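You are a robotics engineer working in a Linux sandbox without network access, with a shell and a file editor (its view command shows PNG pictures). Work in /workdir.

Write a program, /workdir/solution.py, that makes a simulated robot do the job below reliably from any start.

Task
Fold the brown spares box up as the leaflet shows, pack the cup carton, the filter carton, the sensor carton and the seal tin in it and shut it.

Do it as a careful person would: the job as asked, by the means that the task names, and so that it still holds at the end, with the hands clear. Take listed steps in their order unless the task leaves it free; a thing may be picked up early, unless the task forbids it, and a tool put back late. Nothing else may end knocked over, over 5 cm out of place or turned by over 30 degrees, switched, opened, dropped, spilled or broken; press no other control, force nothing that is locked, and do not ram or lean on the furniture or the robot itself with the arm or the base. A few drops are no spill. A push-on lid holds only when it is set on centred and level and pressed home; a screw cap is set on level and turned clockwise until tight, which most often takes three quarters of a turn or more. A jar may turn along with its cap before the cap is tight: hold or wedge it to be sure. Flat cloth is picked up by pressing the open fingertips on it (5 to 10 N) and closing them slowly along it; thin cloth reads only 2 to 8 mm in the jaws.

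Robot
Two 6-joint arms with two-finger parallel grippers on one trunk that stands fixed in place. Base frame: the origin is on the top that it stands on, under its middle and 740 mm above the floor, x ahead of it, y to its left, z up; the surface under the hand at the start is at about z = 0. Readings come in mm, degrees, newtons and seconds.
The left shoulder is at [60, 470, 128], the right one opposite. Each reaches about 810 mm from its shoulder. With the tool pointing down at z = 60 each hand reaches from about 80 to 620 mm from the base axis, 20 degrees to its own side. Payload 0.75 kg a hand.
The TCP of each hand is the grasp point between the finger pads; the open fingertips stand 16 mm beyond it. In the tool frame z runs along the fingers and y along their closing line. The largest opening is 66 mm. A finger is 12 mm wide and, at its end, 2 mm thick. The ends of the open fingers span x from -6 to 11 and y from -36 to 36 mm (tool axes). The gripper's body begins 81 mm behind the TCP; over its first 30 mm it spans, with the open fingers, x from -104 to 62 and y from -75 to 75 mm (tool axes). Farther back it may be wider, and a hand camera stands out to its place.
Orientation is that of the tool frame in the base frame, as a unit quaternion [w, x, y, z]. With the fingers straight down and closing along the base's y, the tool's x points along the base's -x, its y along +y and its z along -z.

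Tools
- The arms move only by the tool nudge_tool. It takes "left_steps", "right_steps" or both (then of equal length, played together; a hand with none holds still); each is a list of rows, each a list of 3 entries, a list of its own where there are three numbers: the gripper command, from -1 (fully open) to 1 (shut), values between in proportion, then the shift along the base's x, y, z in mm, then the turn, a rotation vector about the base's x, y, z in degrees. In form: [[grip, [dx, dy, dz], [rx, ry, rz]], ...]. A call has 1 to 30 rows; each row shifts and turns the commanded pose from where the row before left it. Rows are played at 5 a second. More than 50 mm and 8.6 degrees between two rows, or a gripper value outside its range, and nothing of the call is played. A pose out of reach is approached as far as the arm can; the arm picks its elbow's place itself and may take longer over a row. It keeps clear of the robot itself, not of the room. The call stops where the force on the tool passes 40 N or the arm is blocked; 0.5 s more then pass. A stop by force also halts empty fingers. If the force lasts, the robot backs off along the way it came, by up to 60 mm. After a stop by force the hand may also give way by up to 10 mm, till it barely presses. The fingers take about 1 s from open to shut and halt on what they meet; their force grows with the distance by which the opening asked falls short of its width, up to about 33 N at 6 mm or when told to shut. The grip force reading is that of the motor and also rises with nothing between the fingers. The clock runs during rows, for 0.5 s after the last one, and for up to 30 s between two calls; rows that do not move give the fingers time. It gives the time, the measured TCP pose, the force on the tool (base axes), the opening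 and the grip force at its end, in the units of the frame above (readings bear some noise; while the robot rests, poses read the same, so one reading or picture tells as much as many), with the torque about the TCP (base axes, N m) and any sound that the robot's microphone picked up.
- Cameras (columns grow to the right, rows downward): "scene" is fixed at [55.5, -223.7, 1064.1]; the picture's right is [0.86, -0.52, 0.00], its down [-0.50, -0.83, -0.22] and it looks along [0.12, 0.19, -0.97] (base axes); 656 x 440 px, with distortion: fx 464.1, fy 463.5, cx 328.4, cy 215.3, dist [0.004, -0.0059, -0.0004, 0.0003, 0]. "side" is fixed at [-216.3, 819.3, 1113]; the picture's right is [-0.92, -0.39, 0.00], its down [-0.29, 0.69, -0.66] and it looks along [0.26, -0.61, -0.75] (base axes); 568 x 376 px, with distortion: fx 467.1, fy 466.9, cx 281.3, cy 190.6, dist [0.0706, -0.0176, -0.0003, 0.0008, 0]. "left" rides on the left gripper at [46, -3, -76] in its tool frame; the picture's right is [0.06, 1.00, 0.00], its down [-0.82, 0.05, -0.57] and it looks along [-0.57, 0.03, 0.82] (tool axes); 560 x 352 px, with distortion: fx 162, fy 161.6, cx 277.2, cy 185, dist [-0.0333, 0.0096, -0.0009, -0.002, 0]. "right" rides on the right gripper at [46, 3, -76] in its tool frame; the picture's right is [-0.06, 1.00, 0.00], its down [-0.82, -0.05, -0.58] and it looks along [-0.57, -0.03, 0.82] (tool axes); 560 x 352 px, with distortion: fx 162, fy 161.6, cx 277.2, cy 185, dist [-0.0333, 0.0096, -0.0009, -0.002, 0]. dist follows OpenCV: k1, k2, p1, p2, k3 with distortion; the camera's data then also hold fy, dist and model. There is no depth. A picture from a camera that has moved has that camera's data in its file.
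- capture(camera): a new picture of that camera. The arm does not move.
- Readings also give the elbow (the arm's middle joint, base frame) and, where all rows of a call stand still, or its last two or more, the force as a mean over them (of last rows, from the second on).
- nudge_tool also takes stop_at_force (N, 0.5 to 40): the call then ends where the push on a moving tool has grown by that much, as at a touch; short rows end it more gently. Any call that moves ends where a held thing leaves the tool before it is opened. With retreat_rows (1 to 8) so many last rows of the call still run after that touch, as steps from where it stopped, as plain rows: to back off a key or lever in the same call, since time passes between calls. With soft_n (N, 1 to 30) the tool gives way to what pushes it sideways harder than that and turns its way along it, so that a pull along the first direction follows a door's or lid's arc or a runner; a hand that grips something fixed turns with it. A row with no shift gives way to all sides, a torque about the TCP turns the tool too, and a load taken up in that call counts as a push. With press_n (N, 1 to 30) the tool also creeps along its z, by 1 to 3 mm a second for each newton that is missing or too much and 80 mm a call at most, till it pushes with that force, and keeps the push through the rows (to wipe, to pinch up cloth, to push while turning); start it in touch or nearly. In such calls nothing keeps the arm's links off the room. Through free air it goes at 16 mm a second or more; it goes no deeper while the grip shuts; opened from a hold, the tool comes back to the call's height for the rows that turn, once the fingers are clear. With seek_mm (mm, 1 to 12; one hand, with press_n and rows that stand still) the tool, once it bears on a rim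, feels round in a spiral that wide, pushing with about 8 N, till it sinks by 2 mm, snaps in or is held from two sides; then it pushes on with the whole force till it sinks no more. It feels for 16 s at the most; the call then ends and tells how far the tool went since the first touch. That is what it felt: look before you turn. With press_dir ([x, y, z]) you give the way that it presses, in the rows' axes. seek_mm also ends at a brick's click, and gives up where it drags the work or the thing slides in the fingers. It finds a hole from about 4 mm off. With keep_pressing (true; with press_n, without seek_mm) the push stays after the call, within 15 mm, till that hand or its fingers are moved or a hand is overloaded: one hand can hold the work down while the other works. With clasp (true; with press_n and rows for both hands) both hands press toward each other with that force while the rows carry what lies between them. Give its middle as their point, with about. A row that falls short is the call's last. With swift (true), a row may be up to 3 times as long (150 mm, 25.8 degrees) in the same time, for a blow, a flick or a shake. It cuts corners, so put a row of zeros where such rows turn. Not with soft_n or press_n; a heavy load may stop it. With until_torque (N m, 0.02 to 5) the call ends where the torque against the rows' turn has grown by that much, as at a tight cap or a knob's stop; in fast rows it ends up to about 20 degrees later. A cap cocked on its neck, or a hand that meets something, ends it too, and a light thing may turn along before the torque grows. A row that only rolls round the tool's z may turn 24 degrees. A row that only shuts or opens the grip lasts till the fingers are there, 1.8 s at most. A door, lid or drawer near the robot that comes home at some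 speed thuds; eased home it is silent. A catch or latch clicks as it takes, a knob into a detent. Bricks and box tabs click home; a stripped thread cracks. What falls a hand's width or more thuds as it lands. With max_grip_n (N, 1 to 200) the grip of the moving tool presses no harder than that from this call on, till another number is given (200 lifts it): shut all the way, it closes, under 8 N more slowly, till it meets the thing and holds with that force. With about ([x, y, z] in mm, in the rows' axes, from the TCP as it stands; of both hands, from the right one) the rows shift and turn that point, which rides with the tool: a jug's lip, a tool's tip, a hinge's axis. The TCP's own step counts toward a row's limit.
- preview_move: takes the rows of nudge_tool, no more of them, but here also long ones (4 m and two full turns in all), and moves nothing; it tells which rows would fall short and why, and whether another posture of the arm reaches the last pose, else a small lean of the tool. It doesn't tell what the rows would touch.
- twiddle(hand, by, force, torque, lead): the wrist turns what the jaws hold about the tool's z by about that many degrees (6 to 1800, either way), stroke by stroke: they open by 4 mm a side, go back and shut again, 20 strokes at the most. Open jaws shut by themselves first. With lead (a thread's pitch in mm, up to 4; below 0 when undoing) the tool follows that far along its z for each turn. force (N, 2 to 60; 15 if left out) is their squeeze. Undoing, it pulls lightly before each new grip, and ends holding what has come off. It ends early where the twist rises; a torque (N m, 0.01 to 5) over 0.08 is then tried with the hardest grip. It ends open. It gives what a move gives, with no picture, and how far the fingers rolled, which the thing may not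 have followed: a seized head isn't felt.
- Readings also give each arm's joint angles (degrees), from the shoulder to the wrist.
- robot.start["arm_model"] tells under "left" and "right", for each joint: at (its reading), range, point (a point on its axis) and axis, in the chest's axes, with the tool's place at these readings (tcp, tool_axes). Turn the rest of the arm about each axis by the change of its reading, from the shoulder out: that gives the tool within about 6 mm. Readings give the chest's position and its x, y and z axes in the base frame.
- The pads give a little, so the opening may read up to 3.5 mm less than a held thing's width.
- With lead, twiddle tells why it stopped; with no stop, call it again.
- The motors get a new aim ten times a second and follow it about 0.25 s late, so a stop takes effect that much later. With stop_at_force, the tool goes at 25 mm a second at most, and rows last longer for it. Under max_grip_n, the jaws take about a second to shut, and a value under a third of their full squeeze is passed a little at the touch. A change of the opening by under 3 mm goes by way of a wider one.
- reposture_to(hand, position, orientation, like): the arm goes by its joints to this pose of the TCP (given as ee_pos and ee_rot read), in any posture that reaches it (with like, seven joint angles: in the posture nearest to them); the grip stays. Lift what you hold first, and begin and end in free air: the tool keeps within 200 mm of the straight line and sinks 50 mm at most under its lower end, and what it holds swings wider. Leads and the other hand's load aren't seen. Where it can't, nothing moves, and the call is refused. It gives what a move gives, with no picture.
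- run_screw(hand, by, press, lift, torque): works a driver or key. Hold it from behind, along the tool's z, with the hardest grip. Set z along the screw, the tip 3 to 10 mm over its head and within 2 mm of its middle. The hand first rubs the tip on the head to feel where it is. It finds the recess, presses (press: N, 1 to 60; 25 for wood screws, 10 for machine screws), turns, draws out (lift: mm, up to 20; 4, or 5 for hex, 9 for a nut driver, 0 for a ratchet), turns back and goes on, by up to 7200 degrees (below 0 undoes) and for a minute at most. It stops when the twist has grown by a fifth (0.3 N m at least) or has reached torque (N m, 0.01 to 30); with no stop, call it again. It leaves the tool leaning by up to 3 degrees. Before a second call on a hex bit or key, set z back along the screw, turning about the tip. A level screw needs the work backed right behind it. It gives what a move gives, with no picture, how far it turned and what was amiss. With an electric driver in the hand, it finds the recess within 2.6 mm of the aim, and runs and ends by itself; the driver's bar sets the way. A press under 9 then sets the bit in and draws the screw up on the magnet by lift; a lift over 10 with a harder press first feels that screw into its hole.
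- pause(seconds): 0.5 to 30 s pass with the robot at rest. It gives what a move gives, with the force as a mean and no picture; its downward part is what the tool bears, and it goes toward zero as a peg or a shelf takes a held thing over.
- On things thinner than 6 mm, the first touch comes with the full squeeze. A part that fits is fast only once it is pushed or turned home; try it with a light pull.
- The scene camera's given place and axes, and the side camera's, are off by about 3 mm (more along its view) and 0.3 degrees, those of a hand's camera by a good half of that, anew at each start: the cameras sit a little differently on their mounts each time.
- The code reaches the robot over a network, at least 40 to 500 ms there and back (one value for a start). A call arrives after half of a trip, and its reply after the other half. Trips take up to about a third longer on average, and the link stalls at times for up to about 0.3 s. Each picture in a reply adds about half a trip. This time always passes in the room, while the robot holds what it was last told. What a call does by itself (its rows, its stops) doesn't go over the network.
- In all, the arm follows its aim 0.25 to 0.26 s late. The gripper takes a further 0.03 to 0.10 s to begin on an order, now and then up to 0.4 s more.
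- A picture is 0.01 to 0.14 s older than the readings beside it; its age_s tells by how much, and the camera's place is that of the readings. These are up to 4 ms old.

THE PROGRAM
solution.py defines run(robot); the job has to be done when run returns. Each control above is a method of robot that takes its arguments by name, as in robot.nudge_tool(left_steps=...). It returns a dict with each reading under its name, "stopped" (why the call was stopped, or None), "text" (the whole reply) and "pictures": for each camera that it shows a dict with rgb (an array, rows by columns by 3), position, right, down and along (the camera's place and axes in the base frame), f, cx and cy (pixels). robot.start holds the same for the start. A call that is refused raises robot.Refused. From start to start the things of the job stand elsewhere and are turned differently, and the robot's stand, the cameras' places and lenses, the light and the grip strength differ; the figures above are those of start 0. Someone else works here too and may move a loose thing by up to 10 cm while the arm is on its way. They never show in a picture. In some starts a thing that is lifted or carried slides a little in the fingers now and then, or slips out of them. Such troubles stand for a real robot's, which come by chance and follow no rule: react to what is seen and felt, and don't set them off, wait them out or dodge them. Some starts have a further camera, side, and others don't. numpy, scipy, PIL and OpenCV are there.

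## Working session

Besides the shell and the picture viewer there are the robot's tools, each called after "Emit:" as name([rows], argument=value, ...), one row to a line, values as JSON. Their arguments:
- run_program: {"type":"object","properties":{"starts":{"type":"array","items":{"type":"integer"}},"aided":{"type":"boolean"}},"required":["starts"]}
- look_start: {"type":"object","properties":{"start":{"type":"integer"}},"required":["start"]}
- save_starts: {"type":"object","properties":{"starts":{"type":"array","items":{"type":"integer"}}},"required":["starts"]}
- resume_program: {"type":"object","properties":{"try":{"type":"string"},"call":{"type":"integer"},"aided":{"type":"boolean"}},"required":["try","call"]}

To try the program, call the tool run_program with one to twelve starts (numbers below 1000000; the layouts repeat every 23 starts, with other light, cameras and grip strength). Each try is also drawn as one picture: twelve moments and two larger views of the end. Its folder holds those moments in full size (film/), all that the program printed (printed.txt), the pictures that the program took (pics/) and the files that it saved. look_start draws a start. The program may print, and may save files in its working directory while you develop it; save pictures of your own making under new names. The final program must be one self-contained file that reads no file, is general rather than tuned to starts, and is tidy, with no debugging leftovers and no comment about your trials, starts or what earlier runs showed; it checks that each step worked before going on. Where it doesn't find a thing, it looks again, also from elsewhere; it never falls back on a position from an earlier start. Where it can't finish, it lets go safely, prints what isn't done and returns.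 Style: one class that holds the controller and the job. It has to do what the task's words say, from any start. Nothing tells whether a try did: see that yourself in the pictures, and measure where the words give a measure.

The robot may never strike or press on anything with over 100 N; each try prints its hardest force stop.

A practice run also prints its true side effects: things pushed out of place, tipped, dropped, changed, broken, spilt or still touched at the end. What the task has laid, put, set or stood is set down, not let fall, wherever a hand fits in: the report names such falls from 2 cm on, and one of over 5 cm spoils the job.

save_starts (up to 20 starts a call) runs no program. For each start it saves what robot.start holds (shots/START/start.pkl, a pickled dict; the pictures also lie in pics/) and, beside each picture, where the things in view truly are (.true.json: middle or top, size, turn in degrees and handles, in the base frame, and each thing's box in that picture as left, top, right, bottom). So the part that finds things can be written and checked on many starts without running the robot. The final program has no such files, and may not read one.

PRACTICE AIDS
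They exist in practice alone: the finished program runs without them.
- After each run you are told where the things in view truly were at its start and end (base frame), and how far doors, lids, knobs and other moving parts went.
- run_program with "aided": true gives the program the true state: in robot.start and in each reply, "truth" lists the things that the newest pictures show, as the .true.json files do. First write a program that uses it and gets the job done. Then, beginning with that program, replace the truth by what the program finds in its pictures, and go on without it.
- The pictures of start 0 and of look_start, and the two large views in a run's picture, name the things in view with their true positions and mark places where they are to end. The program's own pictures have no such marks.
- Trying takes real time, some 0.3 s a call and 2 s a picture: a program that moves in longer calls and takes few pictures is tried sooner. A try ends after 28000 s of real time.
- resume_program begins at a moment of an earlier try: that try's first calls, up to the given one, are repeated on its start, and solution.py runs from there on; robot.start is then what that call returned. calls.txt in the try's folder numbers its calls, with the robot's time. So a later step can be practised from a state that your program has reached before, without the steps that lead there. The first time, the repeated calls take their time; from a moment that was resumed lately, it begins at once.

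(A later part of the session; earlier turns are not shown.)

Emit:
run_program(starts=[101,102,103,104,105,106,107,108,109,110,111,113], aided=true)

```text
start 101: the program ran to its end; ended at 874 s after 463 calls; force stops 0; side effects: none; picture: runs/046_start101/film.png
truly, at the start (base frame, mm): brown spares box middle [186.0, 85.0, 2.0], turned 11.0 degrees; cup carton middle [195.0, -299.0, 15.0], turned 110.0 degrees; brown spares box inside top [186.0, 87.0, 3.0], turned 11.0 degrees; filter carton middle [170.0, -216.0, 14.0], turned 101.0 degrees; sensor carton middle [276.0, -276.0, 14.0], turned 103.0 degrees; seal tin middle [253.0, -192.0, 14.0], turned 106.0 degrees; spares tray middle [224.0, -246.0, 6.0], turned 106.0 degrees; brown spares box right lid wing middle [258.0, 292.0, 2.0], turned to 0.0 degrees (shut 90.0, open 0.0); brown spares box lid flap middle [134.0, 353.0, 2.0], turned to 0.0 degrees (shut 90.0, open 0.0); brown spares box inner wall middle [215.0, -62.0, 2.0], turned to 0.0 degrees (shut 90.0, open 0.0); brown spares box right back ear middle [286.0, 202.0, 2.0], turned to 0.0 degrees (shut 90.0, open 0.0); leaflet middle [470.0, 126.0, 133.0], turned -74.0 degrees; brown spares box wall top middle [210.0, -36.0, 2.0], turned to -0.0 degrees (shut 90.0, open 0.0); brown spares box lid middle [150.0, 268.0, 2.0], turned to 0.0 degrees (shut 90.0, open 0.0); brown spares box front wall middle [205.0, -9.0, 2.0], turned to -0.0 degrees (shut 90.0, open 0.0); brown spares box right front ear middle [323.0, 13.0, 2.0], turned to -0.0 degrees (shut 90.0, open 0.0)
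truly, at the end (base frame, mm): brown spares box middle [192.0, -4.0, 2.0], turned 3.0 degrees; cup carton middle [241.0, 22.0, 14.0], turned -177.0 degrees; brown spares box inside top [192.0, -2.0, 3.0], turned 3.0 degrees; filter carton middle [170.0, -216.0, 14.0], turned 101.0 degrees; sensor carton middle [276.0, -276.0, 14.0], turned 103.0 degrees; seal tin middle [253.0, -192.0, 14.0], turned 106.0 degrees; brown spares box lid flap middle [181.0, 187.0, 147.0], turned to 62.0 degrees (shut 90.0, open 0.0); brown spares box right lid wing middle [274.0, 145.0, 93.0], turned to 95.3 degrees (shut 90.0, open 0.0); leaflet middle [470.0, 126.0, 133.0], turned -74.0 degrees; spares tray middle [224.0, -246.0, 6.0], turned 106.0 degrees; brown spares box lid middle [183.0, 151.0, 79.0], turned to 15.5 degrees (shut 90.0, open 0.0); brown spares box right back ear middle [258.0, 72.0, 26.0], turned to 83.6 degrees (shut 90.0, open 0.0); brown spares box left lid wing middle [94.0, 134.0, 93.0], turned to 97.8 degrees (shut 90.0, open 0.0); brown spares box wall top middle [196.0, -72.0, 50.0], turned to 83.6 degrees (shut 90.0, open 0.0); brown spares box front wall middle [196.0, -75.0, 26.0], turned to 89.4 degrees (shut 90.0, open 0.0); brown spares box back wall middle [186.0, 88.0, 15.0], turned to 33.8 degrees (shut 90.0, open 0.0)
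truly, parts that move: brown spares box right lid wing turns from 90 (shut) to 0 (open) degrees: 0 at the start, -0.5 to 164.5 on the way, 95.3 at the end; brown spares box lid flap turns from 90 (shut) to 0 (open) degrees: 0 at the start, -14.2 to 107.1 on the way, 62 at the end; brown spares box inner wall turns from 90 (shut) to 0 (open) degrees: 0 at the start, 0 to 108.7 on the way, 95.5 at the end; brown spares box right back ear turns from 90 (shut) to 0 (open) degrees: 0 at the start, -16.1 to 138.3 on the way, 83.6 at the end; brown spares box wall top turns from 90 (shut) to 0 (open) degrees: -0 at the start, -0.2 to 98.7 on the way, 83.6 at the end; brown spares box lid turns from 90 (shut) to 0 (open) degrees: 0 at the start, -0.2 to 31.6 on the way, 15.5 at the end; brown spares box front wall turns from 90 (shut) to 0 (open) degrees: -0 at the start, -0.1 to 90.8 on the way, 89.4 at the end; brown spares box right front ear turns from 90 (shut) to 0 (open) degrees: -0 at the start, -16.2 to 137.1 on the way, 89.6 at the end
Stopped, because the filter carton is not to be seen. Not done: pack the filter carton; pack the sensor carton; pack the seal tin; shut the lid.

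start 102: the program ran to its end; ended at 962 s after 456 calls; force stops 0; side effects: none; picture: runs/046_start102/film.png
truly, at the start (base frame, mm): brown spares box middle [216.0, 93.0, 2.0], turned 1.0 degrees; cup carton middle [227.0, -287.0, 15.0], turned 140.0 degrees; brown spares box inside top [216.0, 95.0, 3.0], turned 1.0 degrees; filter carton middle [164.0, -227.0, 14.0], turned 131.0 degrees; sensor carton middle [286.0, -226.0, 14.0], turned 133.0 degrees; seal tin middle [224.0, -165.0, 14.0], turned 136.0 degrees; leaflet middle [492.0, 107.0, 133.0], turned -85.0 degrees; brown spares box right front ear middle [338.0, -2.0, 2.0], turned to -0.0 degrees (shut 90.0, open 0.0); brown spares box right side middle [336.0, 96.0, 2.0], turned to 0.0 degrees (shut 90.0, open 0.0); brown spares box front wall middle [218.0, -3.0, 2.0], turned to -0.0 degrees (shut 90.0, open 0.0); brown spares box wall top middle [218.0, -30.0, 2.0], turned to -0.0 degrees (shut 90.0, open 0.0); brown spares box inner wall middle [219.0, -57.0, 2.0], turned to 0.0 degrees (shut 90.0, open 0.0); brown spares box right back ear middle [334.0, 191.0, 2.0], turned to 0.0 degrees (shut 90.0, open 0.0); brown spares box back wall middle [214.0, 189.0, 2.0], turned to -0.0 degrees (shut 90.0, open 0.0); spares tray middle [226.0, -226.0, 6.0], turned 136.0 degrees; brown spares box right lid wing middle [322.0, 285.0, 2.0], turned to 0.0 degrees (shut 90.0, open 0.0)
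truly, at the end (base frame, mm): brown spares box middle [198.0, 2.0, 2.0], turned 0.0 degrees; brown spares box inside top [198.0, 4.0, 3.0], turned 0.0 degrees; leaflet middle [509.0, 110.0, 133.0], turned -87.0 degrees; spares tray middle [226.0, -226.0, 6.0], turned 136.0 degrees; brown spares box right back ear middle [268.0, 70.0, 26.0], turned to 89.4 degrees (shut 90.0, open 0.0); brown spares box wall top middle [197.0, -66.0, 50.0], turned to 86.9 degrees (shut 90.0, open 0.0); brown spares box back wall middle [198.0, 75.0, 26.0], turned to 87.5 degrees (shut 90.0, open 0.0); brown spares box front wall middle [197.0, -69.0, 26.0], turned to 89.4 degrees (shut 90.0, open 0.0); brown spares box inner wall middle [197.0, -62.0, 26.0], turned to 92.2 degrees (shut 90.0, open 0.0); brown spares box lid flap middle [197.0, -58.0, 25.0], turned to 85.2 degrees (shut 90.0, open 0.0); brown spares box right lid wing middle [288.0, 7.0, 29.0], turned to 95.4 degrees (shut 90.0, open 0.0); brown spares box right side middle [294.0, 2.0, 26.0], turned to 89.7 degrees (shut 90.0, open 0.0)
truly, parts that move: brown spares box right front ear turns from 90 (shut) to 0 (open) degrees: -0 at the start, -16.7 to 137.8 on the way, 89.6 at the end; brown spares box right side turns from 90 (shut) to 0 (open) degrees: 0 at the start, 0 to 142.1 on the way, 89.7 at the end; brown spares box front wall turns from 90 (shut) to 0 (open) degrees: -0 at the start, -0 to 90.9 on the way, 89.4 at the end; brown spares box wall top turns from 90 (shut) to 0 (open) degrees: -0 at the start, -0 to 98.6 on the way, 86.9 at the end; brown spares box inner wall turns from 90 (shut) to 0 (open) degrees: 0 at the start, 0 to 108.2 on the way, 92.2 at the end; brown spares box right back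 ear turns from 90 (shut) to 0 (open) degrees: 0 at the start, -16.7 to 137.8 on the way, 89.4 at the end; brown spares box back wall turns from 90 (shut) to 0 (open) degrees: -0 at the start, -1.1 to 90.5 on the way, 87.5 at the end; brown spares box right lid wing turns from 90 (shut) to 0 (open) degrees: 0 at the start, -0.7 to 160.7 on the way, 95.4 at the end

start 103: the program ran to its end; ended at 1087 s after 515 calls; force stops 0; side effects: none; picture: runs/046_start103/film.png
truly, at the start (base frame, mm): brown spares box middle [196.0, 145.0, 2.0], turned -2.0 degrees; cup carton middle [71.0, -310.0, 15.0], turned 122.0 degrees; brown spares box inside top [196.0, 146.0, 3.0], turned -2.0 degrees; filter carton middle [29.0, -234.0, 14.0], turned 113.0 degrees; sensor carton middle [146.0, -270.0, 14.0], turned 115.0 degrees; seal tin middle [106.0, -193.0, 14.0], turned 118.0 degrees; brown spares box right front ear middle [313.0, 44.0, 2.0], turned to -0.0 degrees (shut 90.0, open 0.0); brown spares box inner wall middle [191.0, -5.0, 2.0], turned to 0.0 degrees (shut 90.0, open 0.0); brown spares box wall top middle [192.0, 21.0, 2.0], turned to -0.0 degrees (shut 90.0, open 0.0); brown spares box front wall middle [193.0, 49.0, 2.0], turned to -0.0 degrees (shut 90.0, open 0.0); leaflet middle [469.0, 114.0, 133.0], turned -85.0 degrees; brown spares box right side middle [317.0, 141.0, 2.0], turned to 0.0 degrees (shut 90.0, open 0.0); brown spares box left front ear middle [72.0, 51.0, 2.0], turned to -0.0 degrees (shut 90.0, open 0.0); brown spares box right back ear middle [319.0, 236.0, 2.0], turned to 0.0 degrees (shut 90.0, open 0.0); brown spares box back wall middle [199.0, 240.0, 2.0], turned to -0.0 degrees (shut 90.0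, open 0.0); brown spares box left side middle [75.0, 148.0, 2.0], turned to 0.0 degrees (shut 90.0, open 0.0)
truly, at the end (base frame, mm): brown spares box middle [194.0, 0.0, 2.0], turned 4.0 degrees; brown spares box inside top [194.0, 2.0, 3.0], turned 4.0 degrees; leaflet middle [470.0, 113.0, 133.0], turned -85.0 degrees; brown spares box right back ear middle [259.0, 73.0, 26.0], turned to 89.4 degrees (shut 90.0, open 0.0); brown spares box wall top middle [199.0, -68.0, 50.0], turned to 81.1 degrees (shut 90.0, open 0.0); spares tray middle [91.0, -251.0, 6.0], turned 119.0 degrees; brown spares box front wall middle [199.0, -72.0, 26.0], turned to 89.5 degrees (shut 90.0, open 0.0); brown spares box back wall middle [189.0, 72.0, 26.0], turned to 87.5 degrees (shut 90.0, open 0.0); brown spares box inner wall middle [198.0, -65.0, 27.0], turned to 97.9 degrees (shut 90.0, open 0.0); brown spares box lid flap middle [198.0, -60.0, 27.0], turned to 86.1 degrees (shut 90.0, open 0.0); brown spares box right lid wing middle [282.0, 10.0, 30.0], turned to 99.6 degrees (shut 90.0, open 0.0)
truly, parts that move: brown spares box right front ear turns from 90 (shut) to 0 (open) degrees: -0 at the start, -17.4 to 138.2 on the way, 89.6 at the end; brown spares box inner wall turns from 90 (shut) to 0 (open) degrees: 0 at the start, 0 to 107.9 on the way, 97.9 at the end; brown spares box wall top turns from 90 (shut) to 0 (open) degrees: -0 at the start, -0.1 to 98.5 on the way, 81.1 at the end; brown spares box front wall turns from 90 (shut) to 0 (open) degrees: -0 at the start, -0 to 90.7 on the way, 89.5 at the end; brown spares box right side turns from 90 (shut) to 0 (open) degrees: 0 at the start, -0.1 to 142.3 on the way, 89.5 at the end; brown spares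 box left front ear turns from 90 (shut) to 0 (open) degrees: -0 at the start, -29.1 to 138.2 on the way, 89.9 at the end; brown spares box right back ear turns from 90 (shut) to 0 (open) degrees: 0 at the start, -17.3 to 137.3 on the way, 89.4 at the end; brown spares box back wall turns from 90 (shut) to 0 (open) degrees: -0 at the start, -1.2 to 90.5 on the way, 87.5 at the end

start 104: the program ran to its end; ended at 979 s after 505 calls; force stops 0; side effects: none; picture: runs/046_start104/film.png
truly, at the start (base frame, mm): brown spares box middle [201.0, 98.0, 2.0], turned -9.0 degrees; cup carton middle [191.0, -346.0, 15.0], turned 114.0 degrees; brown spares box inside top [201.0, 100.0, 3.0], turned -9.0 degrees; filter carton middle [160.0, -265.0, 14.0], turned 105.0 degrees; sensor carton middle [271.0, -317.0, 14.0], turned 107.0 degrees; seal tin middle [242.0, -235.0, 14.0], turned 110.0 degrees; brown spares box right front ear middle [305.0, -17.0, 2.0], turned to -0.0 degrees (shut 90.0, open 0.0); brown spares box right side middle [320.0, 80.0, 2.0], turned to 0.0 degrees (shut 90.0, open 0.0); brown spares box front wall middle [186.0, 3.0, 2.0], turned to -0.0 degrees (shut 90.0, open 0.0); brown spares box wall top middle [182.0, -24.0, 2.0], turned to -0.0 degrees (shut 90.0, open 0.0); brown spares box inner wall middle [178.0, -51.0, 2.0], turned to 0.0 degrees (shut 90.0, open 0.0); leaflet middle [477.0, 147.0, 133.0], turned -98.0 degrees; brown spares box right back ear middle [334.0, 174.0, 2.0], turned to 0.0 degrees (shut 90.0, open 0.0); brown spares box back wall middle [215.0, 193.0, 2.0], turned to -0.0 degrees (shut 90.0, open 0.0); brown spares box left front ear middle [67.0, 20.0, 2.0], turned to -0.0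 degrees (shut 90.0, open 0.0); spares tray middle [217.0, -291.0, 6.0], turned 110.0 degrees
truly, at the end (base frame, mm): brown spares box middle [189.0, -1.0, 2.0], turned 5.0 degrees; brown spares box inside top [189.0, 1.0, 3.0], turned 5.0 degrees; leaflet middle [477.0, 147.0, 133.0], turned -98.0 degrees; spares tray middle [217.0, -291.0, 6.0], turned 110.0 degrees; brown spares box right back ear middle [252.0, 74.0, 26.0], turned to 89.4 degrees (shut 90.0, open 0.0); brown spares box wall top middle [195.0, -69.0, 50.0], turned to 83.5 degrees (shut 90.0, open 0.0); brown spares box back wall middle [182.0, 72.0, 26.0], turned to 87.4 degrees (shut 90.0, open 0.0); brown spares box front wall middle [195.0, -72.0, 26.0], turned to 89.4 degrees (shut 90.0, open 0.0); brown spares box right lid wing middle [277.0, 11.0, 31.0], turned to 99.3 degrees (shut 90.0, open 0.0); brown spares box inner wall middle [194.0, -65.0, 27.0], turned to 95.6 degrees (shut 90.0, open 0.0); brown spares box lid flap middle [194.0, -61.0, 29.0], turned to 86.8 degrees (shut 90.0, open 0.0); brown spares box right side middle [285.0, 8.0, 26.0], turned to 89.5 degrees (shut 90.0, open 0.0)
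truly, parts that move: brown spares box right front ear turns from 90 (shut) to 0 (open) degrees: -0 at the start, -24.2 to 137.4 on the way, 89.6 at the end; brown spares box right side turns from 90 (shut) to 0 (open) degrees: 0 at the start, -0.1 to 144.8 on the way, 89.5 at the end; brown spares box front wall turns from 90 (shut) to 0 (open) degrees: -0 at the start, -0.2 to 90.8 on the way, 89.4 at the end; brown spares box wall top turns from 90 (shut) to 0 (open) degrees: -0 at the start, -0.1 to 98.5 on the way, 83.5 at the end; brown spares box inner wall turns from 90 (shut) to 0 (open) degrees: 0 at the start, 0 to 108 on the way, 95.6 at the end; brown spares box right back ear turns from 90 (shut) to 0 (open) degrees: 0 at the start, -24.2 to 137.1 on the way, 89.4 at the end; brown spares box back wall turns from 90 (shut) to 0 (open) degrees: -0 at the start, -1.1 to 90.6 on the way, 87.4 at the end; brown spares box left front ear turns from 90 (shut) to 0 (open) degrees: -0 at the start, -20.9 to 136.1 on the way, 89.9 at the end

start 105: the program ran to its end; ended at 1267 s after 597 calls; force stops 1, the hardest at 40 N; side effects: none; picture: runs/046_start105/film.png
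truly, at the start (base frame, mm): brown spares box middle [168.0, 62.0, 2.0], turned 8.0 degrees; cup carton middle [159.0, -270.0, 15.0], turned 87.0 degrees; brown spares box inside top [168.0, 64.0, 3.0], turned 8.0 degrees; filter carton middle [169.0, -183.0, 14.0], turned 78.0 degrees; sensor carton middle [244.0, -280.0, 14.0], turned 80.0 degrees; seal tin middle [255.0, -194.0, 14.0], turned 83.0 degrees; brown spares box right lid wing middle [249.0, 265.0, 2.0], turned to 0.0 degrees (shut 90.0, open 0.0); spares tray middle [207.0, -232.0, 6.0], turned 83.0 degrees; brown spares box lid flap middle [128.0, 331.0, 2.0], turned to 0.0 degrees (shut 90.0, open 0.0); leaflet middle [483.0, 123.0, 133.0], turned -105.0 degrees; brown spares box right back ear middle [273.0, 174.0, 2.0], turned to 0.0 degrees (shut 90.0, open 0.0); brown spares box lid middle [141.0, 246.0, 2.0], turned to 0.0 degrees (shut 90.0, open 0.0)
truly, at the end (base frame, mm): brown spares box middle [193.0, 8.0, 2.0], turned 4.0 degrees; brown spares box inside top [193.0, 10.0, 3.0], turned 4.0 degrees; leaflet middle [483.0, 123.0, 133.0], turned -105.0 degrees; spares tray middle [216.0, -232.0, 6.0], turned 84.0 degrees; brown spares box right back ear middle [258.0, 82.0, 26.0], turned to 89.4 degrees (shut 90.0, open 0.0); brown spares box back wall middle [188.0, 81.0, 26.0], turned to 87.4 degrees (shut 90.0, open 0.0); brown spares box wall top middle [198.0, -60.0, 50.0], turned to 83.0 degrees (shut 90.0, open 0.0); brown spares box right lid wing middle [283.0, 19.0, 30.0], turned to 95.7 degrees (shut 90.0, open 0.0); brown spares box right side middle [289.0, 15.0, 26.0], turned to 89.7 degrees (shut 90.0, open 0.0); brown spares box front wall middle [198.0, -63.0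, 26.0], turned to 89.4 degrees (shut 90.0, open 0.0)
truly, parts that move: brown spares box right lid wing turns from 90 (shut) to 0 (open) degrees: 0 at the start, 0 to 165.5 on the way, 95.7 at the end; brown spares box lid flap turns from 90 (shut) to 0 (open) degrees: 0 at the start, -14.9 to 129.5 on the way, 86.2 at the end; brown spares box right back ear turns from 90 (shut) to 0 (open) degrees: 0 at the start, -17 to 138.4 on the way, 89.4 at the end; brown spares box lid turns from 90 (shut) to 0 (open) degrees: 0 at the start, -0.2 to 93.5 on the way, 93.5 at the end; brown spares box right side turns from 90 (shut) to 0 (open) degrees: 0 at the start, 0 to 142.2 on the way, 89.7 at the end; brown spares box back wall turns from 90 (shut) to 0 (open) degrees: -0 at the start, -1.1 to 90.5 on the way, 87.4 at the end; brown spares box inner wall turns from 90 (shut) to 0 (open) degrees: 0 at the start, 0 to 108.7 on the way, 96.1 at the end; brown spares box left back ear turns from 90 (shut) to 0 (open) degrees: 0 at the start, -22.7 to 139 on the way, 89.4 at the end

start 106: the program ran to its end; ended at 1002 s after 467 calls; force stops 0; side effects: none; picture: runs/046_start106/film.png
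truly, at the start (base frame, mm): brown spares box middle [185.0, 80.0, 2.0], turned -10.0 degrees; cup carton middle [184.0, -250.0, 15.0], turned -166.0 degrees; brown spares box inside top [185.0, 82.0, 3.0], turned -10.0 degrees; filter carton middle [98.0, -265.0, 14.0], turned -175.0 degrees; sensor carton middle [169.0, -166.0, 14.0], turned -173.0 degrees; seal tin middle [83.0, -180.0, 14.0], turned -170.0 degrees; brown spares box lid flap middle [234.0, 348.0, 2.0], turned to 0.0 degrees (shut 90.0, open 0.0); brown spares box right lid wing middle [327.0, 247.0, 2.0], turned to 0.0 degrees (shut 90.0, open 0.0); spares tray middle [134.0, -215.0, 6.0], turned -170.0 degrees; leaflet middle [491.0, 154.0, 133.0], turned -75.0 degrees; brown spares box lid middle [218.0, 264.0, 2.0], turned to 0.0 degrees (shut 90.0, open 0.0); brown spares box right back ear middle [321.0, 152.0, 2.0], turned to 0.0 degrees (shut 90.0, open 0.0); brown spares box right front ear middle [286.0, -37.0, 2.0], turned to -0.0 degrees (shut 90.0, open 0.0); brown spares box left lid wing middle [110.0, 286.0, 2.0], turned to 0.0 degrees (shut 90.0, open 0.0); brown spares box inner wall middle [158.0, -67.0, 2.0], turned to 0.0 degrees (shut 90.0, open 0.0); brown spares box back wall middle [202.0, 175.0, 2.0], turned to -0.0 degrees (shut 90.0, open 0.0)
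truly, at the end (base frame, mm): brown spares box middle [188.0, -2.0, 2.0], turned 4.0 degrees; cup carton middle [230.0, 23.0, 14.0], turned -175.0 degrees; brown spares box inside top [188.0, -1.0, 3.0], turned 4.0 degrees; filter carton middle [97.0, -261.0, 14.0], turned -175.0 degrees; sensor carton middle [167.0, -161.0, 14.0], turned -173.0 degrees; seal tin middle [81.0, -175.0, 14.0], turned -170.0 degrees; brown spares box lid flap middle [174.0, 186.0, 148.0], turned to 62.2 degrees (shut 90.0, open 0.0); leaflet middle [491.0, 154.0, 133.0], turned -75.0 degrees; brown spares box right lid wing middle [267.0, 146.0, 93.0], turned to 97.9 degrees (shut 90.0, open 0.0); brown spares box lid middle [177.0, 152.0, 79.0], turned to 18.0 degrees (shut 90.0, open 0.0); brown spares box right back ear middle [252.0, 72.0, 25.0], turned to 86.7 degrees (shut 90.0, open 0.0); spares tray middle [132.0, -210.0, 6.0], turned -170.0 degrees; brown spares box left lid wing middle [88.0, 133.0, 93.0], turned to 96.2 degrees (shut 90.0, open 0.0); brown spares box wall top middle [193.0, -71.0, 50.0], turned to 80.8 degrees (shut 90.0, open 0.0); brown spares box back wall middle [181.0, 89.0, 15.0], turned to 32.7 degrees (shut 90.0, open 0.0); brown spares box front wall middle [193.0, -74.0, 26.0], turned to 89.5 degrees (shut 90.0, open 0.0)
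truly, parts that move: brown spares box lid flap turns from 90 (shut) to 0 (open) degrees: 0 at the start, -15.9 to 106.9 on the way, 62.2 at the end; brown spares box right lid wing turns from 90 (shut) to 0 (open) degrees: 0 at the start, 0 to 166.6 on the way, 97.9 at the end; brown spares box lid turns from 90 (shut) to 0 (open) degrees: 0 at the start, -0.2 to 39.5 on the way, 18 at the end; brown spares box right back ear turns from 90 (shut) to 0 (open) degrees: 0 at the start, -13 to 138.5 on the way, 86.7 at the end; brown spares box right front ear turns from 90 (shut) to 0 (open) degrees: -0 at the start, -13.1 to 137.6 on the way, 89.6 at the end; brown spares box left lid wing turns from 90 (shut) to 0 (open) degrees: 0 at the start, 0 to 165.1 on the way, 96.2 at the end; brown spares box inner wall turns from 90 (shut) to 0 (open) degrees: 0 at the start, 0 to 109 on the way, 98.3 at the end; brown spares box back wall turns from 90 (shut) to 0 (open) degrees: -0 at the start, -1.8 to 85.9 on the way, 32.7 at the end
Stopped, because the filter carton is not to be seen. Not done: pack the filter carton; pack the sensor carton; pack the seal tin; shut the lid.

start 107: the program ran to its end; ended at 1018 s after 496 calls; force stops 0; side effects: none; picture: runs/046_start107/film.png
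truly, at the start (base frame, mm): brown spares box middle [172.0, -143.0, 2.0], turned 146.0 degrees; cup carton middle [268.0, 191.0, 15.0], turned -168.0 degrees; brown spares box inside top [171.0, -145.0, 3.0], turned 146.0 degrees; filter carton middle [182.0, 178.0, 14.0], turned -177.0 degrees; sensor carton middle [256.0, 275.0, 14.0], turned -175.0 degrees; seal tin middle [170.0, 264.0, 14.0], turned -172.0 degrees; brown spares box inner wall middle [257.0, -20.0, 2.0], turned to 0.0 degrees (shut 90.0, open 0.0); brown spares box wall top middle [241.0, -42.0, 2.0], turned to -0.0 degrees (shut 90.0, open 0.0); brown spares box front wall middle [226.0, -64.0, 2.0], turned to -0.0 degrees (shut 90.0, open 0.0); brown spares box left front ear middle [326.0, -131.0, 2.0], turned to -0.0 degrees (shut 90.0, open 0.0); brown spares box right front ear middle [127.0, 5.0, 2.0], turned to -0.0 degrees (shut 90.0, open 0.0); brown spares box left side middle [271.0, -212.0, 2.0], turned to 0.0 degrees (shut 90.0, open 0.0); spares tray middle [219.0, 228.0, 6.0], turned -172.0 degrees; brown spares box right side middle [72.0, -75.0, 2.0], turned to 0.0 degrees (shut 90.0, open 0.0); brown spares box back wall middle [118.0, -222.0, 2.0], turned to -0.0 degrees (shut 90.0, open 0.0); brown spares box left back ear middle [217.0, -290.0, 2.0], turned to 0.0 degrees (shut 90.0, open 0.0)
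truly, at the end (base frame, mm): brown spares box middle [191.0, -2.0, 2.0], turned -179.0 degrees; brown spares box inside top [191.0, -4.0, 3.0], turned -179.0 degrees; spares tray middle [219.0, 228.0, 6.0], turned -172.0 degrees; brown spares box wall top middle [190.0, 66.0, 50.0], turned to 81.0 degrees (shut 90.0, open 0.0); brown spares box back wall middle [193.0, -75.0, 26.0], turned to 87.5 degrees (shut 90.0, open 0.0); brown spares box front wall middle [190.0, 69.0, 26.0], turned to 89.5 degrees (shut 90.0, open 0.0); brown spares box inner wall middle [190.0, 62.0, 27.0], turned to 98.0 degrees (shut 90.0, open 0.0); brown spares box lid flap middle [190.0, 58.0, 28.0], turned to 86.2 degrees (shut 90.0, open 0.0)
truly, parts that move: brown spares box inner wall turns from 90 (shut) to 0 (open) degrees: 0 at the start, 0 to 109.3 on the way, 98 at the end; brown spares box wall top turns from 90 (shut) to 0 (open) degrees: -0 at the start, -0.1 to 98.5 on the way, 81 at the end; brown spares box front wall turns from 90 (shut) to 0 (open) degrees: -0 at the start, -0 to 90.7 on the way, 89.5 at the end; brown spares box left front ear turns from 90 (shut) to 0 (open) degrees: -0 at the start, -13.8 to 133.3 on the way, 89.6 at the end; brown spares box right front ear turns from 90 (shut) to 0 (open) degrees: -0 at the start, -23.8 to 136.6 on the way, 89.8 at the end; brown spares box left side turns from 90 (shut) to 0 (open) degrees: 0 at the start, -0.1 to 141.2 on the way, 90.4 at the end; brown spares box right side turns from 90 (shut) to 0 (open) degrees: 0 at the start, -0.1 to 144.7 on the way, 89.5 at the end; brown spares box back wall turns from 90 (shut) to 0 (open) degrees: -0 at the start, -1.9 to 90.5 on the way, 87.5 at the end

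start 108: the program ran to its end; ended at 1309 s after 668 calls; force stops 1, the hardest at 40 N; side effects: none; picture: runs/046_start108/film.png
truly, at the start (base frame, mm): brown spares box middle [210.0, 67.0, 2.0], turned 4.0 degrees; cup carton middle [157.0, -241.0, 15.0], turned 29.0 degrees; brown spares box inside top [210.0, 69.0, 3.0], turned 4.0 degrees; filter carton middle [235.0, -203.0, 14.0], turned 20.0 degrees; sensor carton middle [193.0, -318.0, 14.0], turned 22.0 degrees; seal tin middle [272.0, -282.0, 14.0], turned 25.0 degrees; spares tray middle [214.0, -262.0, 6.0], turned 25.0 degrees; brown spares box right lid wing middle [306.0, 263.0, 2.0], turned to 0.0 degrees (shut 90.0, open 0.0); brown spares box lid flap middle [191.0, 338.0, 2.0], turned to 0.0 degrees (shut 90.0, open 0.0); brown spares box lid middle [197.0, 253.0, 2.0], turned to 0.0 degrees (shut 90.0, open 0.0); brown spares box right back ear middle [323.0, 170.0, 2.0], turned to 0.0 degrees (shut 90.0, open 0.0); brown spares box inner wall middle [221.0, -83.0, 2.0], turned to 0.0 degrees (shut 90.0, open 0.0); brown spares box wall top middle [219.0, -56.0, 2.0], turned to -0.0 degrees (shut 90.0, open 0.0); leaflet middle [492.0, 79.0, 133.0], turned -90.0 degrees; brown spares box back wall middle [203.0, 162.0, 2.0], turned to -0.0 degrees (shut 90.0, open 0.0); brown spares box right front ear middle [337.0, -22.0, 2.0], turned to -0.0 degrees (shut 90.0, open 0.0)
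truly, at the end (base frame, mm): brown spares box middle [204.0, 1.0, 2.0], turned 5.0 degrees; cup carton middle [243.0, 28.0, 14.0], turned -177.0 degrees; brown spares box inside top [204.0, 3.0, 3.0], turned 5.0 degrees; filter carton middle [157.0, 20.0, 13.0], turned -176.0 degrees; sensor carton middle [247.0, -27.0, 13.0], turned 2.0 degrees; seal tin middle [160.0, -30.0, 13.0], turned 115.0 degrees; spares tray middle [214.0, -262.0, 6.0], turned 25.0 degrees; brown spares box right lid wing middle [289.0, 71.0, 100.0], turned to 94.4 degrees (shut 90.0, open 0.0); leaflet middle [492.0, 79.0, 133.0], turned -90.0 degrees; brown spares box lid flap middle [199.0, 53.0, 184.0], turned to 8.5 degrees (shut 90.0, open 0.0); brown spares box lid middle [197.0, 82.0, 103.0], turned to 55.6 degrees (shut 90.0, open 0.0); brown spares box right back ear middle [267.0, 76.0, 26.0], turned to 87.0 degrees (shut 90.0, open 0.0); brown spares box wall top middle [209.0, -67.0, 50.0], turned to 86.1 degrees (shut 90.0, open 0.0); brown spares box front wall middle [209.0, -70.0, 26.0], turned to 89.4 degrees (shut 90.0, open 0.0); brown spares box back wall middle [197.0, 87.0, 21.0], turned to 52.1 degrees (shut 90.0, open 0.0); brown spares box inner wall middle [209.0, -63.0, 26.0], turned to 93.0 degrees (shut 90.0, open 0.0)
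truly, parts that move: brown spares box right lid wing turns from 90 (shut) to 0 (open) degrees: 0 at the start, -0.3 to 165.4 on the way, 94.4 at the end; brown spares box lid flap turns from 90 (shut) to 0 (open) degrees: 0 at the start, -28.7 to 105.8 on the way, 8.5 at the end; brown spares box lid turns from 90 (shut) to 0 (open) degrees: 0 at the start, -0.2 to 92.2 on the way, 55.6 at the end; brown spares box right back ear turns from 90 (shut) to 0 (open) degrees: 0 at the start, -17 to 137.9 on the way, 87 at the end; brown spares box inner wall turns from 90 (shut) to 0 (open) degrees: 0 at the start, 0 to 108.3 on the way, 93 at the end; brown spares box wall top turns from 90 (shut) to 0 (open) degrees: -0 at the start, -0.2 to 98.5 on the way, 86.1 at the end; brown spares box back wall turns from 90 (shut) to 0 (open) degrees: -0 at the start, -1.2 to 90.6 on the way, 52.1 at the end; brown spares box right front ear turns from 90 (shut) to 0 (open) degrees: -0 at the start, -17 to 137.3 on the way, 89.6 at the end
Stopped, because the lid is not shut. Not done: shut the lid.

start 109: the program ran to its end; ended at 1132 s after 506 calls; force stops 0; side effects: none; picture: runs/046_start109/film.png
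truly, at the start (base frame, mm): brown spares box middle [199.0, 61.0, 2.0], turned -3.0 degrees; cup carton middle [175.0, -285.0, 15.0], turned 80.0 degrees; brown spares box inside top [199.0, 62.0, 3.0], turned -3.0 degrees; filter carton middle [196.0, -201.0, 14.0], turned 71.0 degrees; sensor carton middle [258.0, -306.0, 14.0], turned 73.0 degrees; seal tin middle [280.0, -222.0, 14.0], turned 76.0 degrees; spares tray middle [228.0, -254.0, 6.0], turned 76.0 degrees; brown spares box lid flap middle [215.0, 333.0, 2.0], turned to 0.0 degrees (shut 90.0, open 0.0); leaflet middle [464.0, 181.0, 133.0], turned -82.0 degrees; brown spares box right lid wing middle [320.0, 243.0, 2.0], turned to 0.0 degrees (shut 90.0, open 0.0); brown spares box lid middle [210.0, 247.0, 2.0], turned to 0.0 degrees (shut 90.0, open 0.0); brown spares box right back ear middle [324.0, 149.0, 2.0], turned to 0.0 degrees (shut 90.0, open 0.0); brown spares box right front ear middle [313.0, -44.0, 2.0], turned to -0.0 degrees (shut 90.0, open 0.0)
truly, at the end (base frame, mm): brown spares box middle [193.0, -9.0, 2.0], turned 3.0 degrees; brown spares box inside top [193.0, -8.0, 3.0], turned 3.0 degrees; leaflet middle [464.0, 181.0, 133.0], turned -82.0 degrees; spares tray middle [228.0, -254.0, 6.0], turned 76.0 degrees; brown spares box right back ear middle [258.0, 63.0, 26.0], turned to 89.4 degrees (shut 90.0, open 0.0); brown spares box wall top middle [197.0, -78.0, 50.0], turned to 85.3 degrees (shut 90.0, open 0.0); brown spares box front wall middle [197.0, -81.0, 26.0], turned to 89.4 degrees (shut 90.0, open 0.0); brown spares box inner wall middle [196.0, -74.0, 27.0], turned to 93.9 degrees (shut 90.0, open 0.0); brown spares box lid flap middle [196.0, -70.0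, 26.0], turned to 85.6 degrees (shut 90.0, open 0.0); brown spares box back wall middle [189.0, 63.0, 26.0], turned to 87.5 degrees (shut 90.0, open 0.0)
truly, parts that move: brown spares box lid flap turns from 90 (shut) to 0 (open) degrees: 0 at the start, -26 to 129.8 on the way, 85.6 at the end; brown spares box right lid wing turns from 90 (shut) to 0 (open) degrees: 0 at the start, 0 to 172 on the way, 98.8 at the end; brown spares box lid turns from 90 (shut) to 0 (open) degrees: 0 at the start, -0.2 to 94.7 on the way, 94.1 at the end; brown spares box right back ear turns from 90 (shut) to 0 (open) degrees: 0 at the start, -16.7 to 136.8 on the way, 89.4 at the end; brown spares box right front ear turns from 90 (shut) to 0 (open) degrees: -0 at the start, -16.7 to 137.9 on the way, 89.6 at the end; brown spares box left lid wing turns from 90 (shut) to 0 (open) degrees: 0 at the start, -0.1 to 164.6 on the way, 95.5 at the end; brown spares box inner wall turns from 90 (shut) to 0 (open) degrees: 0 at the start, 0 to 107.2 on the way, 93.9 at the end; brown spares box back wall turns from 90 (shut) to 0 (open) degrees: -0 at the start, -2.6 to 90.5 on the way, 87.5 at the end

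start 110: the program ran to its end; ended at 744 s after 370 calls; force stops 0; side effects: none; picture: runs/046_start110/film.png
truly, at the start (base frame, mm): brown spares box middle [179.0, 113.0, 2.0], turned 17.0 degrees; cup carton middle [258.0, -282.0, 15.0], turned -168.0 degrees; brown spares box inside top [179.0, 115.0, 3.0], turned 17.0 degrees; filter carton middle [171.0, -294.0, 14.0], turned -177.0 degrees; sensor carton middle [246.0, -197.0, 14.0], turned -175.0 degrees; seal tin middle [160.0, -208.0, 14.0], turned -172.0 degrees; spares tray middle [209.0, -245.0, 6.0], turned -172.0 degrees; brown spares box right lid wing middle [228.0, 327.0, 2.0], turned to 0.0 degrees (shut 90.0, open 0.0); brown spares box right back ear middle [266.0, 240.0, 2.0], turned to 0.0 degrees (shut 90.0, open 0.0); leaflet middle [476.0, 113.0, 133.0], turned -99.0 degrees; brown spares box lid flap middle [99.0, 373.0, 2.0], turned to 0.0 degrees (shut 90.0, open 0.0); brown spares box lid middle [124.0, 291.0, 2.0], turned to 0.0 degrees (shut 90.0, open 0.0); brown spares box right side middle [295.0, 149.0, 2.0], turned to 0.0 degrees (shut 90.0, open 0.0)
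truly, at the end (base frame, mm): brown spares box middle [188.0, 1.0, 2.0], turned 3.0 degrees; cup carton middle [258.0, -282.0, 15.0], turned -168.0 degrees; brown spares box inside top [188.0, 2.0, 3.0], turned 3.0 degrees; filter carton middle [171.0, -294.0, 14.0], turned -177.0 degrees; sensor carton middle [246.0, -197.0, 14.0], turned -175.0 degrees; seal tin middle [160.0, -208.0, 14.0], turned -172.0 degrees; brown spares box lid flap middle [180.0, 173.0, 162.0], turned to -1.9 degrees (shut 90.0, open 0.0); brown spares box right lid wing middle [291.0, 148.0, 85.0], turned to 0.4 degrees (shut 90.0, open 0.0); leaflet middle [476.0, 113.0, 133.0], turned -99.0 degrees; spares tray middle [209.0, -245.0, 6.0], turned -172.0 degrees; brown spares box lid middle [181.0, 141.0, 82.0], turned to 45.7 degrees (shut 90.0, open 0.0); brown spares box right back ear middle [255.0, 76.0, 26.0], turned to 81.4 degrees (shut 90.0, open 0.0); brown spares box wall top middle [192.0, -68.0, 50.0], turned to 86.0 degrees (shut 90.0, open 0.0); brown spares box back wall middle [184.0, 94.0, 11.0], turned to 22.7 degrees (shut 90.0, open 0.0); brown spares box left lid wing middle [71.0, 136.0, 85.0], turned to 0.1 degrees (shut 90.0, open 0.0); brown spares box front wall middle [192.0, -71.0, 26.0], turned to 89.4 degrees (shut 90.0, open 0.0)
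truly, parts that move: brown spares box right lid wing turns from 90 (shut) to 0 (open) degrees: 0 at the start, 0 to 0.5 on the way, 0.4 at the end; brown spares box right back ear turns from 90 (shut) to 0 (open) degrees: 0 at the start, -13.7 to 138.9 on the way, 81.4 at the end; brown spares box lid flap turns from 90 (shut) to 0 (open) degrees: 0 at the start, -11.4 to 24.7 on the way, -1.9 at the end; brown spares box lid turns from 90 (shut) to 0 (open) degrees: 0 at the start, -0.2 to 99.8 on the way, 45.7 at the end; brown spares box right side turns from 90 (shut) to 0 (open) degrees: 0 at the start, -0.1 to 141.1 on the way, 89.2 at the end; brown spares box back wall turns from 90 (shut) to 0 (open) degrees: -0 at the start, -1.9 to 60 on the way, 22.7 at the end; brown spares box right front ear turns from 90 (shut) to 0 (open) degrees: -0 at the start, -13.8 to 137.9 on the way, 89.6 at the end; brown spares box left back ear turns from 90 (shut) to 0 (open) degrees: 0 at the start, -15.4 to 138.2 on the way, 80.9 at the end
Stopped, because the left hand has no room for its work. Not done: square the back wall; fold a wing in; fold a wing in; fold the flap; pack the cup carton; pack the filter carton; pack the sensor carton; pack the seal tin; shut the lid.

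start 111: the program ran to its end; ended at 1080 s after 493 calls; force stops 0; side effects: none; picture: runs/046_start111/film.png
truly, at the start (base frame, mm): brown spares box middle [146.0, -144.0, 2.0], turned -165.0 degrees; cup carton middle [134.0, 312.0, 15.0], turned -42.0 degrees; brown spares box inside top [146.0, -146.0, 3.0], turned -165.0 degrees; filter carton middle [195.0, 250.0, 14.0], turned -51.0 degrees; sensor carton middle [72.0, 254.0, 14.0], turned -49.0 degrees; seal tin middle [132.0, 190.0, 14.0], turned -46.0 degrees; brown spares box left front ear middle [237.0, -19.0, 2.0], turned to -0.0 degrees (shut 90.0, open 0.0); brown spares box left side middle [262.0, -113.0, 2.0], turned to 0.0 degrees (shut 90.0, open 0.0); brown spares box wall top middle [114.0, -25.0, 2.0], turned to -0.0 degrees (shut 90.0, open 0.0); brown spares box inner wall middle [107.0, 1.0, 2.0], turned to 0.0 degrees (shut 90.0, open 0.0); brown spares box front wall middle [121.0, -52.0, 2.0], turned to -0.0 degrees (shut 90.0, open 0.0); brown spares box left back ear middle [287.0, -205.0, 2.0], turned to 0.0 degrees (shut 90.0, open 0.0); spares tray middle [132.0, 252.0, 6.0], turned -46.0 degrees; brown spares box back wall middle [171.0, -237.0, 2.0], turned to -0.0 degrees (shut 90.0, open 0.0); brown spares box right front ear middle [4.0, -81.0, 2.0], turned to -0.0 degrees (shut 90.0, open 0.0); brown spares box right side middle [29.0, -175.0, 2.0], turned to 0.0 degrees (shut 90.0, open 0.0)
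truly, at the end (base frame, mm): brown spares box middle [191.0, -1.0, 2.0], turned -178.0 degrees; brown spares box inside top [191.0, -3.0, 3.0], turned -178.0 degrees; spares tray middle [132.0, 252.0, 6.0], turned -46.0 degrees; brown spares box wall top middle [189.0, 67.0, 50.0], turned to 85.7 degrees (shut 90.0, open 0.0); brown spares box back wall middle [194.0, -74.0, 26.0], turned to 87.4 degrees (shut 90.0, open 0.0); brown spares box front wall middle [189.0, 71.0, 26.0], turned to 89.4 degrees (shut 90.0, open 0.0); brown spares box inner wall middle [189.0, 63.0, 26.0], turned to 93.4 degrees (shut 90.0, open 0.0); brown spares box left lid wing middle [282.0, -3.0, 30.0], turned to 93.6 degrees (shut 90.0, open 0.0); brown spares box lid flap middle [189.0, 59.0, 27.0], turned to 85.8 degrees (shut 90.0, open 0.0)
truly, parts that move: brown spares box left front ear turns from 90 (shut) to 0 (open) degrees: -0 at the start, -30.7 to 137 on the way, 89.6 at the end; brown spares box left side turns from 90 (shut) to 0 (open) degrees: 0 at the start, 0 to 147.4 on the way, 90.9 at the end; brown spares box wall top turns from 90 (shut) to 0 (open) degrees: -0 at the start, -0.1 to 98.5 on the way, 85.7 at the end; brown spares box inner wall turns from 90 (shut) to 0 (open) degrees: 0 at the start, 0 to 108.5 on the way, 93.4 at the end; brown spares box front wall turns from 90 (shut) to 0 (open) degrees: -0 at the start, -0.1 to 90.8 on the way, 89.4 at the end; brown spares box left back ear turns from 90 (shut) to 0 (open) degrees: 0 at the start, -30.6 to 136.7 on the way, 90 at the end; brown spares box back wall turns from 90 (shut) to 0 (open) degrees: -0 at the start, -1.3 to 90.5 on the way, 87.4 at the end; brown spares box right front ear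 turns from 90 (shut) to 0 (open) degrees: -0 at the start, -23.6 to 138 on the way, 89.6 at the end

start 113: the program ran to its end; ended at 1071 s after 543 calls; force stops 0; side effects: none; picture: runs/046_start113/film.png
truly, at the start (base frame, mm): brown spares box middle [205.0, 77.0, 2.0], turned -1.0 degrees; cup carton middle [273.0, -243.0, 15.0], turned -143.0 degrees; brown spares box inside top [205.0, 78.0, 3.0], turned -1.0 degrees; filter carton middle [200.0, -291.0, 14.0], turned -152.0 degrees; sensor carton middle [227.0, -172.0, 14.0], turned -150.0 degrees; seal tin middle [153.0, -218.0, 14.0], turned -147.0 degrees; spares tray middle [213.0, -231.0, 6.0], turned -147.0 degrees; brown spares box right lid wing middle [318.0, 264.0, 2.0], turned to 0.0 degrees (shut 90.0, open 0.0); brown spares box lid flap middle [209.0, 349.0, 2.0], turned to 0.0 degrees (shut 90.0, open 0.0); leaflet middle [488.0, 150.0, 133.0], turned -77.0 degrees; brown spares box lid middle [208.0, 263.0, 2.0], turned to 0.0 degrees (shut 90.0, open 0.0); brown spares box right back ear middle [327.0, 170.0, 2.0], turned to 0.0 degrees (shut 90.0, open 0.0); brown spares box inner wall middle [203.0, -73.0, 2.0], turned to 0.0 degrees (shut 90.0, open 0.0); brown spares box back wall middle [206.0, 172.0, 2.0], turned to -0.0 degrees (shut 90.0, open 0.0)
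truly, at the end (base frame, mm): brown spares box middle [186.0, -6.0, 2.0], turned 1.0 degrees; brown spares box inside top [186.0, -4.0, 3.0], turned 1.0 degrees; leaflet middle [488.0, 150.0, 133.0], turned -77.0 degrees; spares tray middle [213.0, -231.0, 6.0], turned -147.0 degrees; brown spares box wall top middle [188.0, -75.0, 50.0], turned to 83.5 degrees (shut 90.0, open 0.0); brown spares box front wall middle [188.0, -78.0, 26.0], turned to 89.4 degrees (shut 90.0, open 0.0); brown spares box inner wall middle [188.0, -71.0, 27.0], turned to 95.6 degrees (shut 90.0, open 0.0); brown spares box back wall middle [184.0, 67.0, 26.0], turned to 87.5 degrees (shut 90.0, open 0.0); brown spares box lid flap middle [187.0, -66.0, 26.0], turned to 85.4 degrees (shut 90.0, open 0.0)
truly, parts that move: brown spares box right lid wing turns from 90 (shut) to 0 (open) degrees: 0 at the start, -0.6 to 165.6 on the way, 96.4 at the end; brown spares box lid flap turns from 90 (shut) to 0 (open) degrees: 0 at the start, -20.2 to 119.1 on the way, 85.4 at the end; brown spares box lid turns from 90 (shut) to 0 (open) degrees: 0 at the start, -0.2 to 94.3 on the way, 94.3 at the end; brown spares box right back ear turns from 90 (shut) to 0 (open) degrees: 0 at the start, -15 to 138.3 on the way, 89.5 at the end; brown spares box inner wall turns from 90 (shut) to 0 (open) degrees: 0 at the start, 0 to 108.4 on the way, 95.6 at the end; brown spares box back wall turns from 90 (shut) to 0 (open) degrees: -0 at the start, -2.1 to 90.5 on the way, 87.5 at the end; brown spares box right front ear turns from 90 (shut) to 0 (open) degrees: -0 at the start, -15 to 137.5 on the way, 89.6 at the end; brown spares box right side turns from 90 (shut) to 0 (open) degrees: 0 at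 the start, -0.1 to 141.7 on the way, 90.1 at the end
```

```bash
cd /workdir; cp -r src tmp/src_046
for d in runs/046_*; do echo "$(basename $d): $(grep "TROUBLE\|CRASH\|make_room" $d/out.txt | cut -c1-75 | tr '\n' ';')"; done
```

```text
046_start101: [266] make_room [193.3  -5.8   2.8] (np.float64(16.12405592700327), array([;[309] make_room [202.7   4.5  -1.7] (np.float64(16.504641384268105), array(;[407] TROUBLE the filter carton is not to be seen;[420] TROUBLE the filter carton is not to be seen;[433] TROUBLE the filter carton is not to be seen;[446] TROUBLE the filter carton is not to be seen;[459] TROUBLE the filter carton is not to be seen;
046_start102: [247] make_room [191.5  -4.5   1.8] (np.float64(17.2216701520001), array([2;
046_start103: [274] make_room [190.   -5.6   2.1] (np.float64(16.821351890245495), array(;[317] make_room [202.4 -10.5  -8.2] (np.float64(17.087468579020673), array(;
046_start104: [266] make_room [192.1  -8.5   2.4] (np.float64(21.01454466723338), array([;[308] make_room [189.4   1.2  -8.8] (np.float64(20.124825293468092), array(;
046_start105: [240] TROUBLE stopped in row 6 (left hand): the force on the tool passed it;[335] make_room [188.2  -9.3   1.4] (np.float64(17.02091158348378), array([;[364] make_room [187.2   5.8  -8.4] (np.float64(79.34608497525598), array([;[399] make_room [187.7   3.4  -4.7] (np.float64(17.79583070265901), array([;
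046_start106: [267] make_room [185.9  -5.    1.2] (np.float64(16.012312500546685), array(;[310] make_room [195.4   6.3  -3.2] (np.float64(16.658823821209317), array(;[411] TROUBLE the filter carton is not to be seen;[424] TROUBLE the filter carton is not to be seen;[437] TROUBLE the filter carton is not to be seen;[450] TROUBLE the filter carton is not to be seen;[463] TROUBLE the filter carton is not to be seen;
046_start107: [284] make_room [187.9  -4.8   2.7] (np.float64(17.92180013254307), array([;
046_start108: [263] make_room [191.2 -10.7   1.7] (np.float64(19.347845264032216), array(;[306] make_room [200.6  -2.1  -9.2] (np.float64(21.3062857907898), array([1;[490] TROUBLE the lid is not shut;[546] TROUBLE the lid is not shut;[574] TROUBLE stopped in row 17 (right hand): the force on the tool passed ;[619] TROUBLE the lid is not shut;[662] TROUBLE the lid is not shut;
046_start109: [312] make_room [185.   -5.9   2.1] (np.float64(17.73296457303332), array([;
046_start110: [254] TROUBLE the back wall does not stay up;[319] TROUBLE the left hand has no room for its work;[342] TROUBLE the left hand has no room for its work;[350] TROUBLE the left hand has no room for its work;[358] TROUBLE the left hand has no room for its work;[366] TROUBLE the left hand has no room for its work;
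046_start111: [288] make_room [187.5  -3.5   2. ] (np.float64(17.628725805777094), array(;
046_start113: [102] TROUBLE the finger did not find the slit beside the ear;[300] make_room [189.3  -5.7   2.2] (np.float64(19.945656278583115), array(;[342] make_room [183.3   8.   -7.8] (np.float64(22.51697605307728), array([;
```

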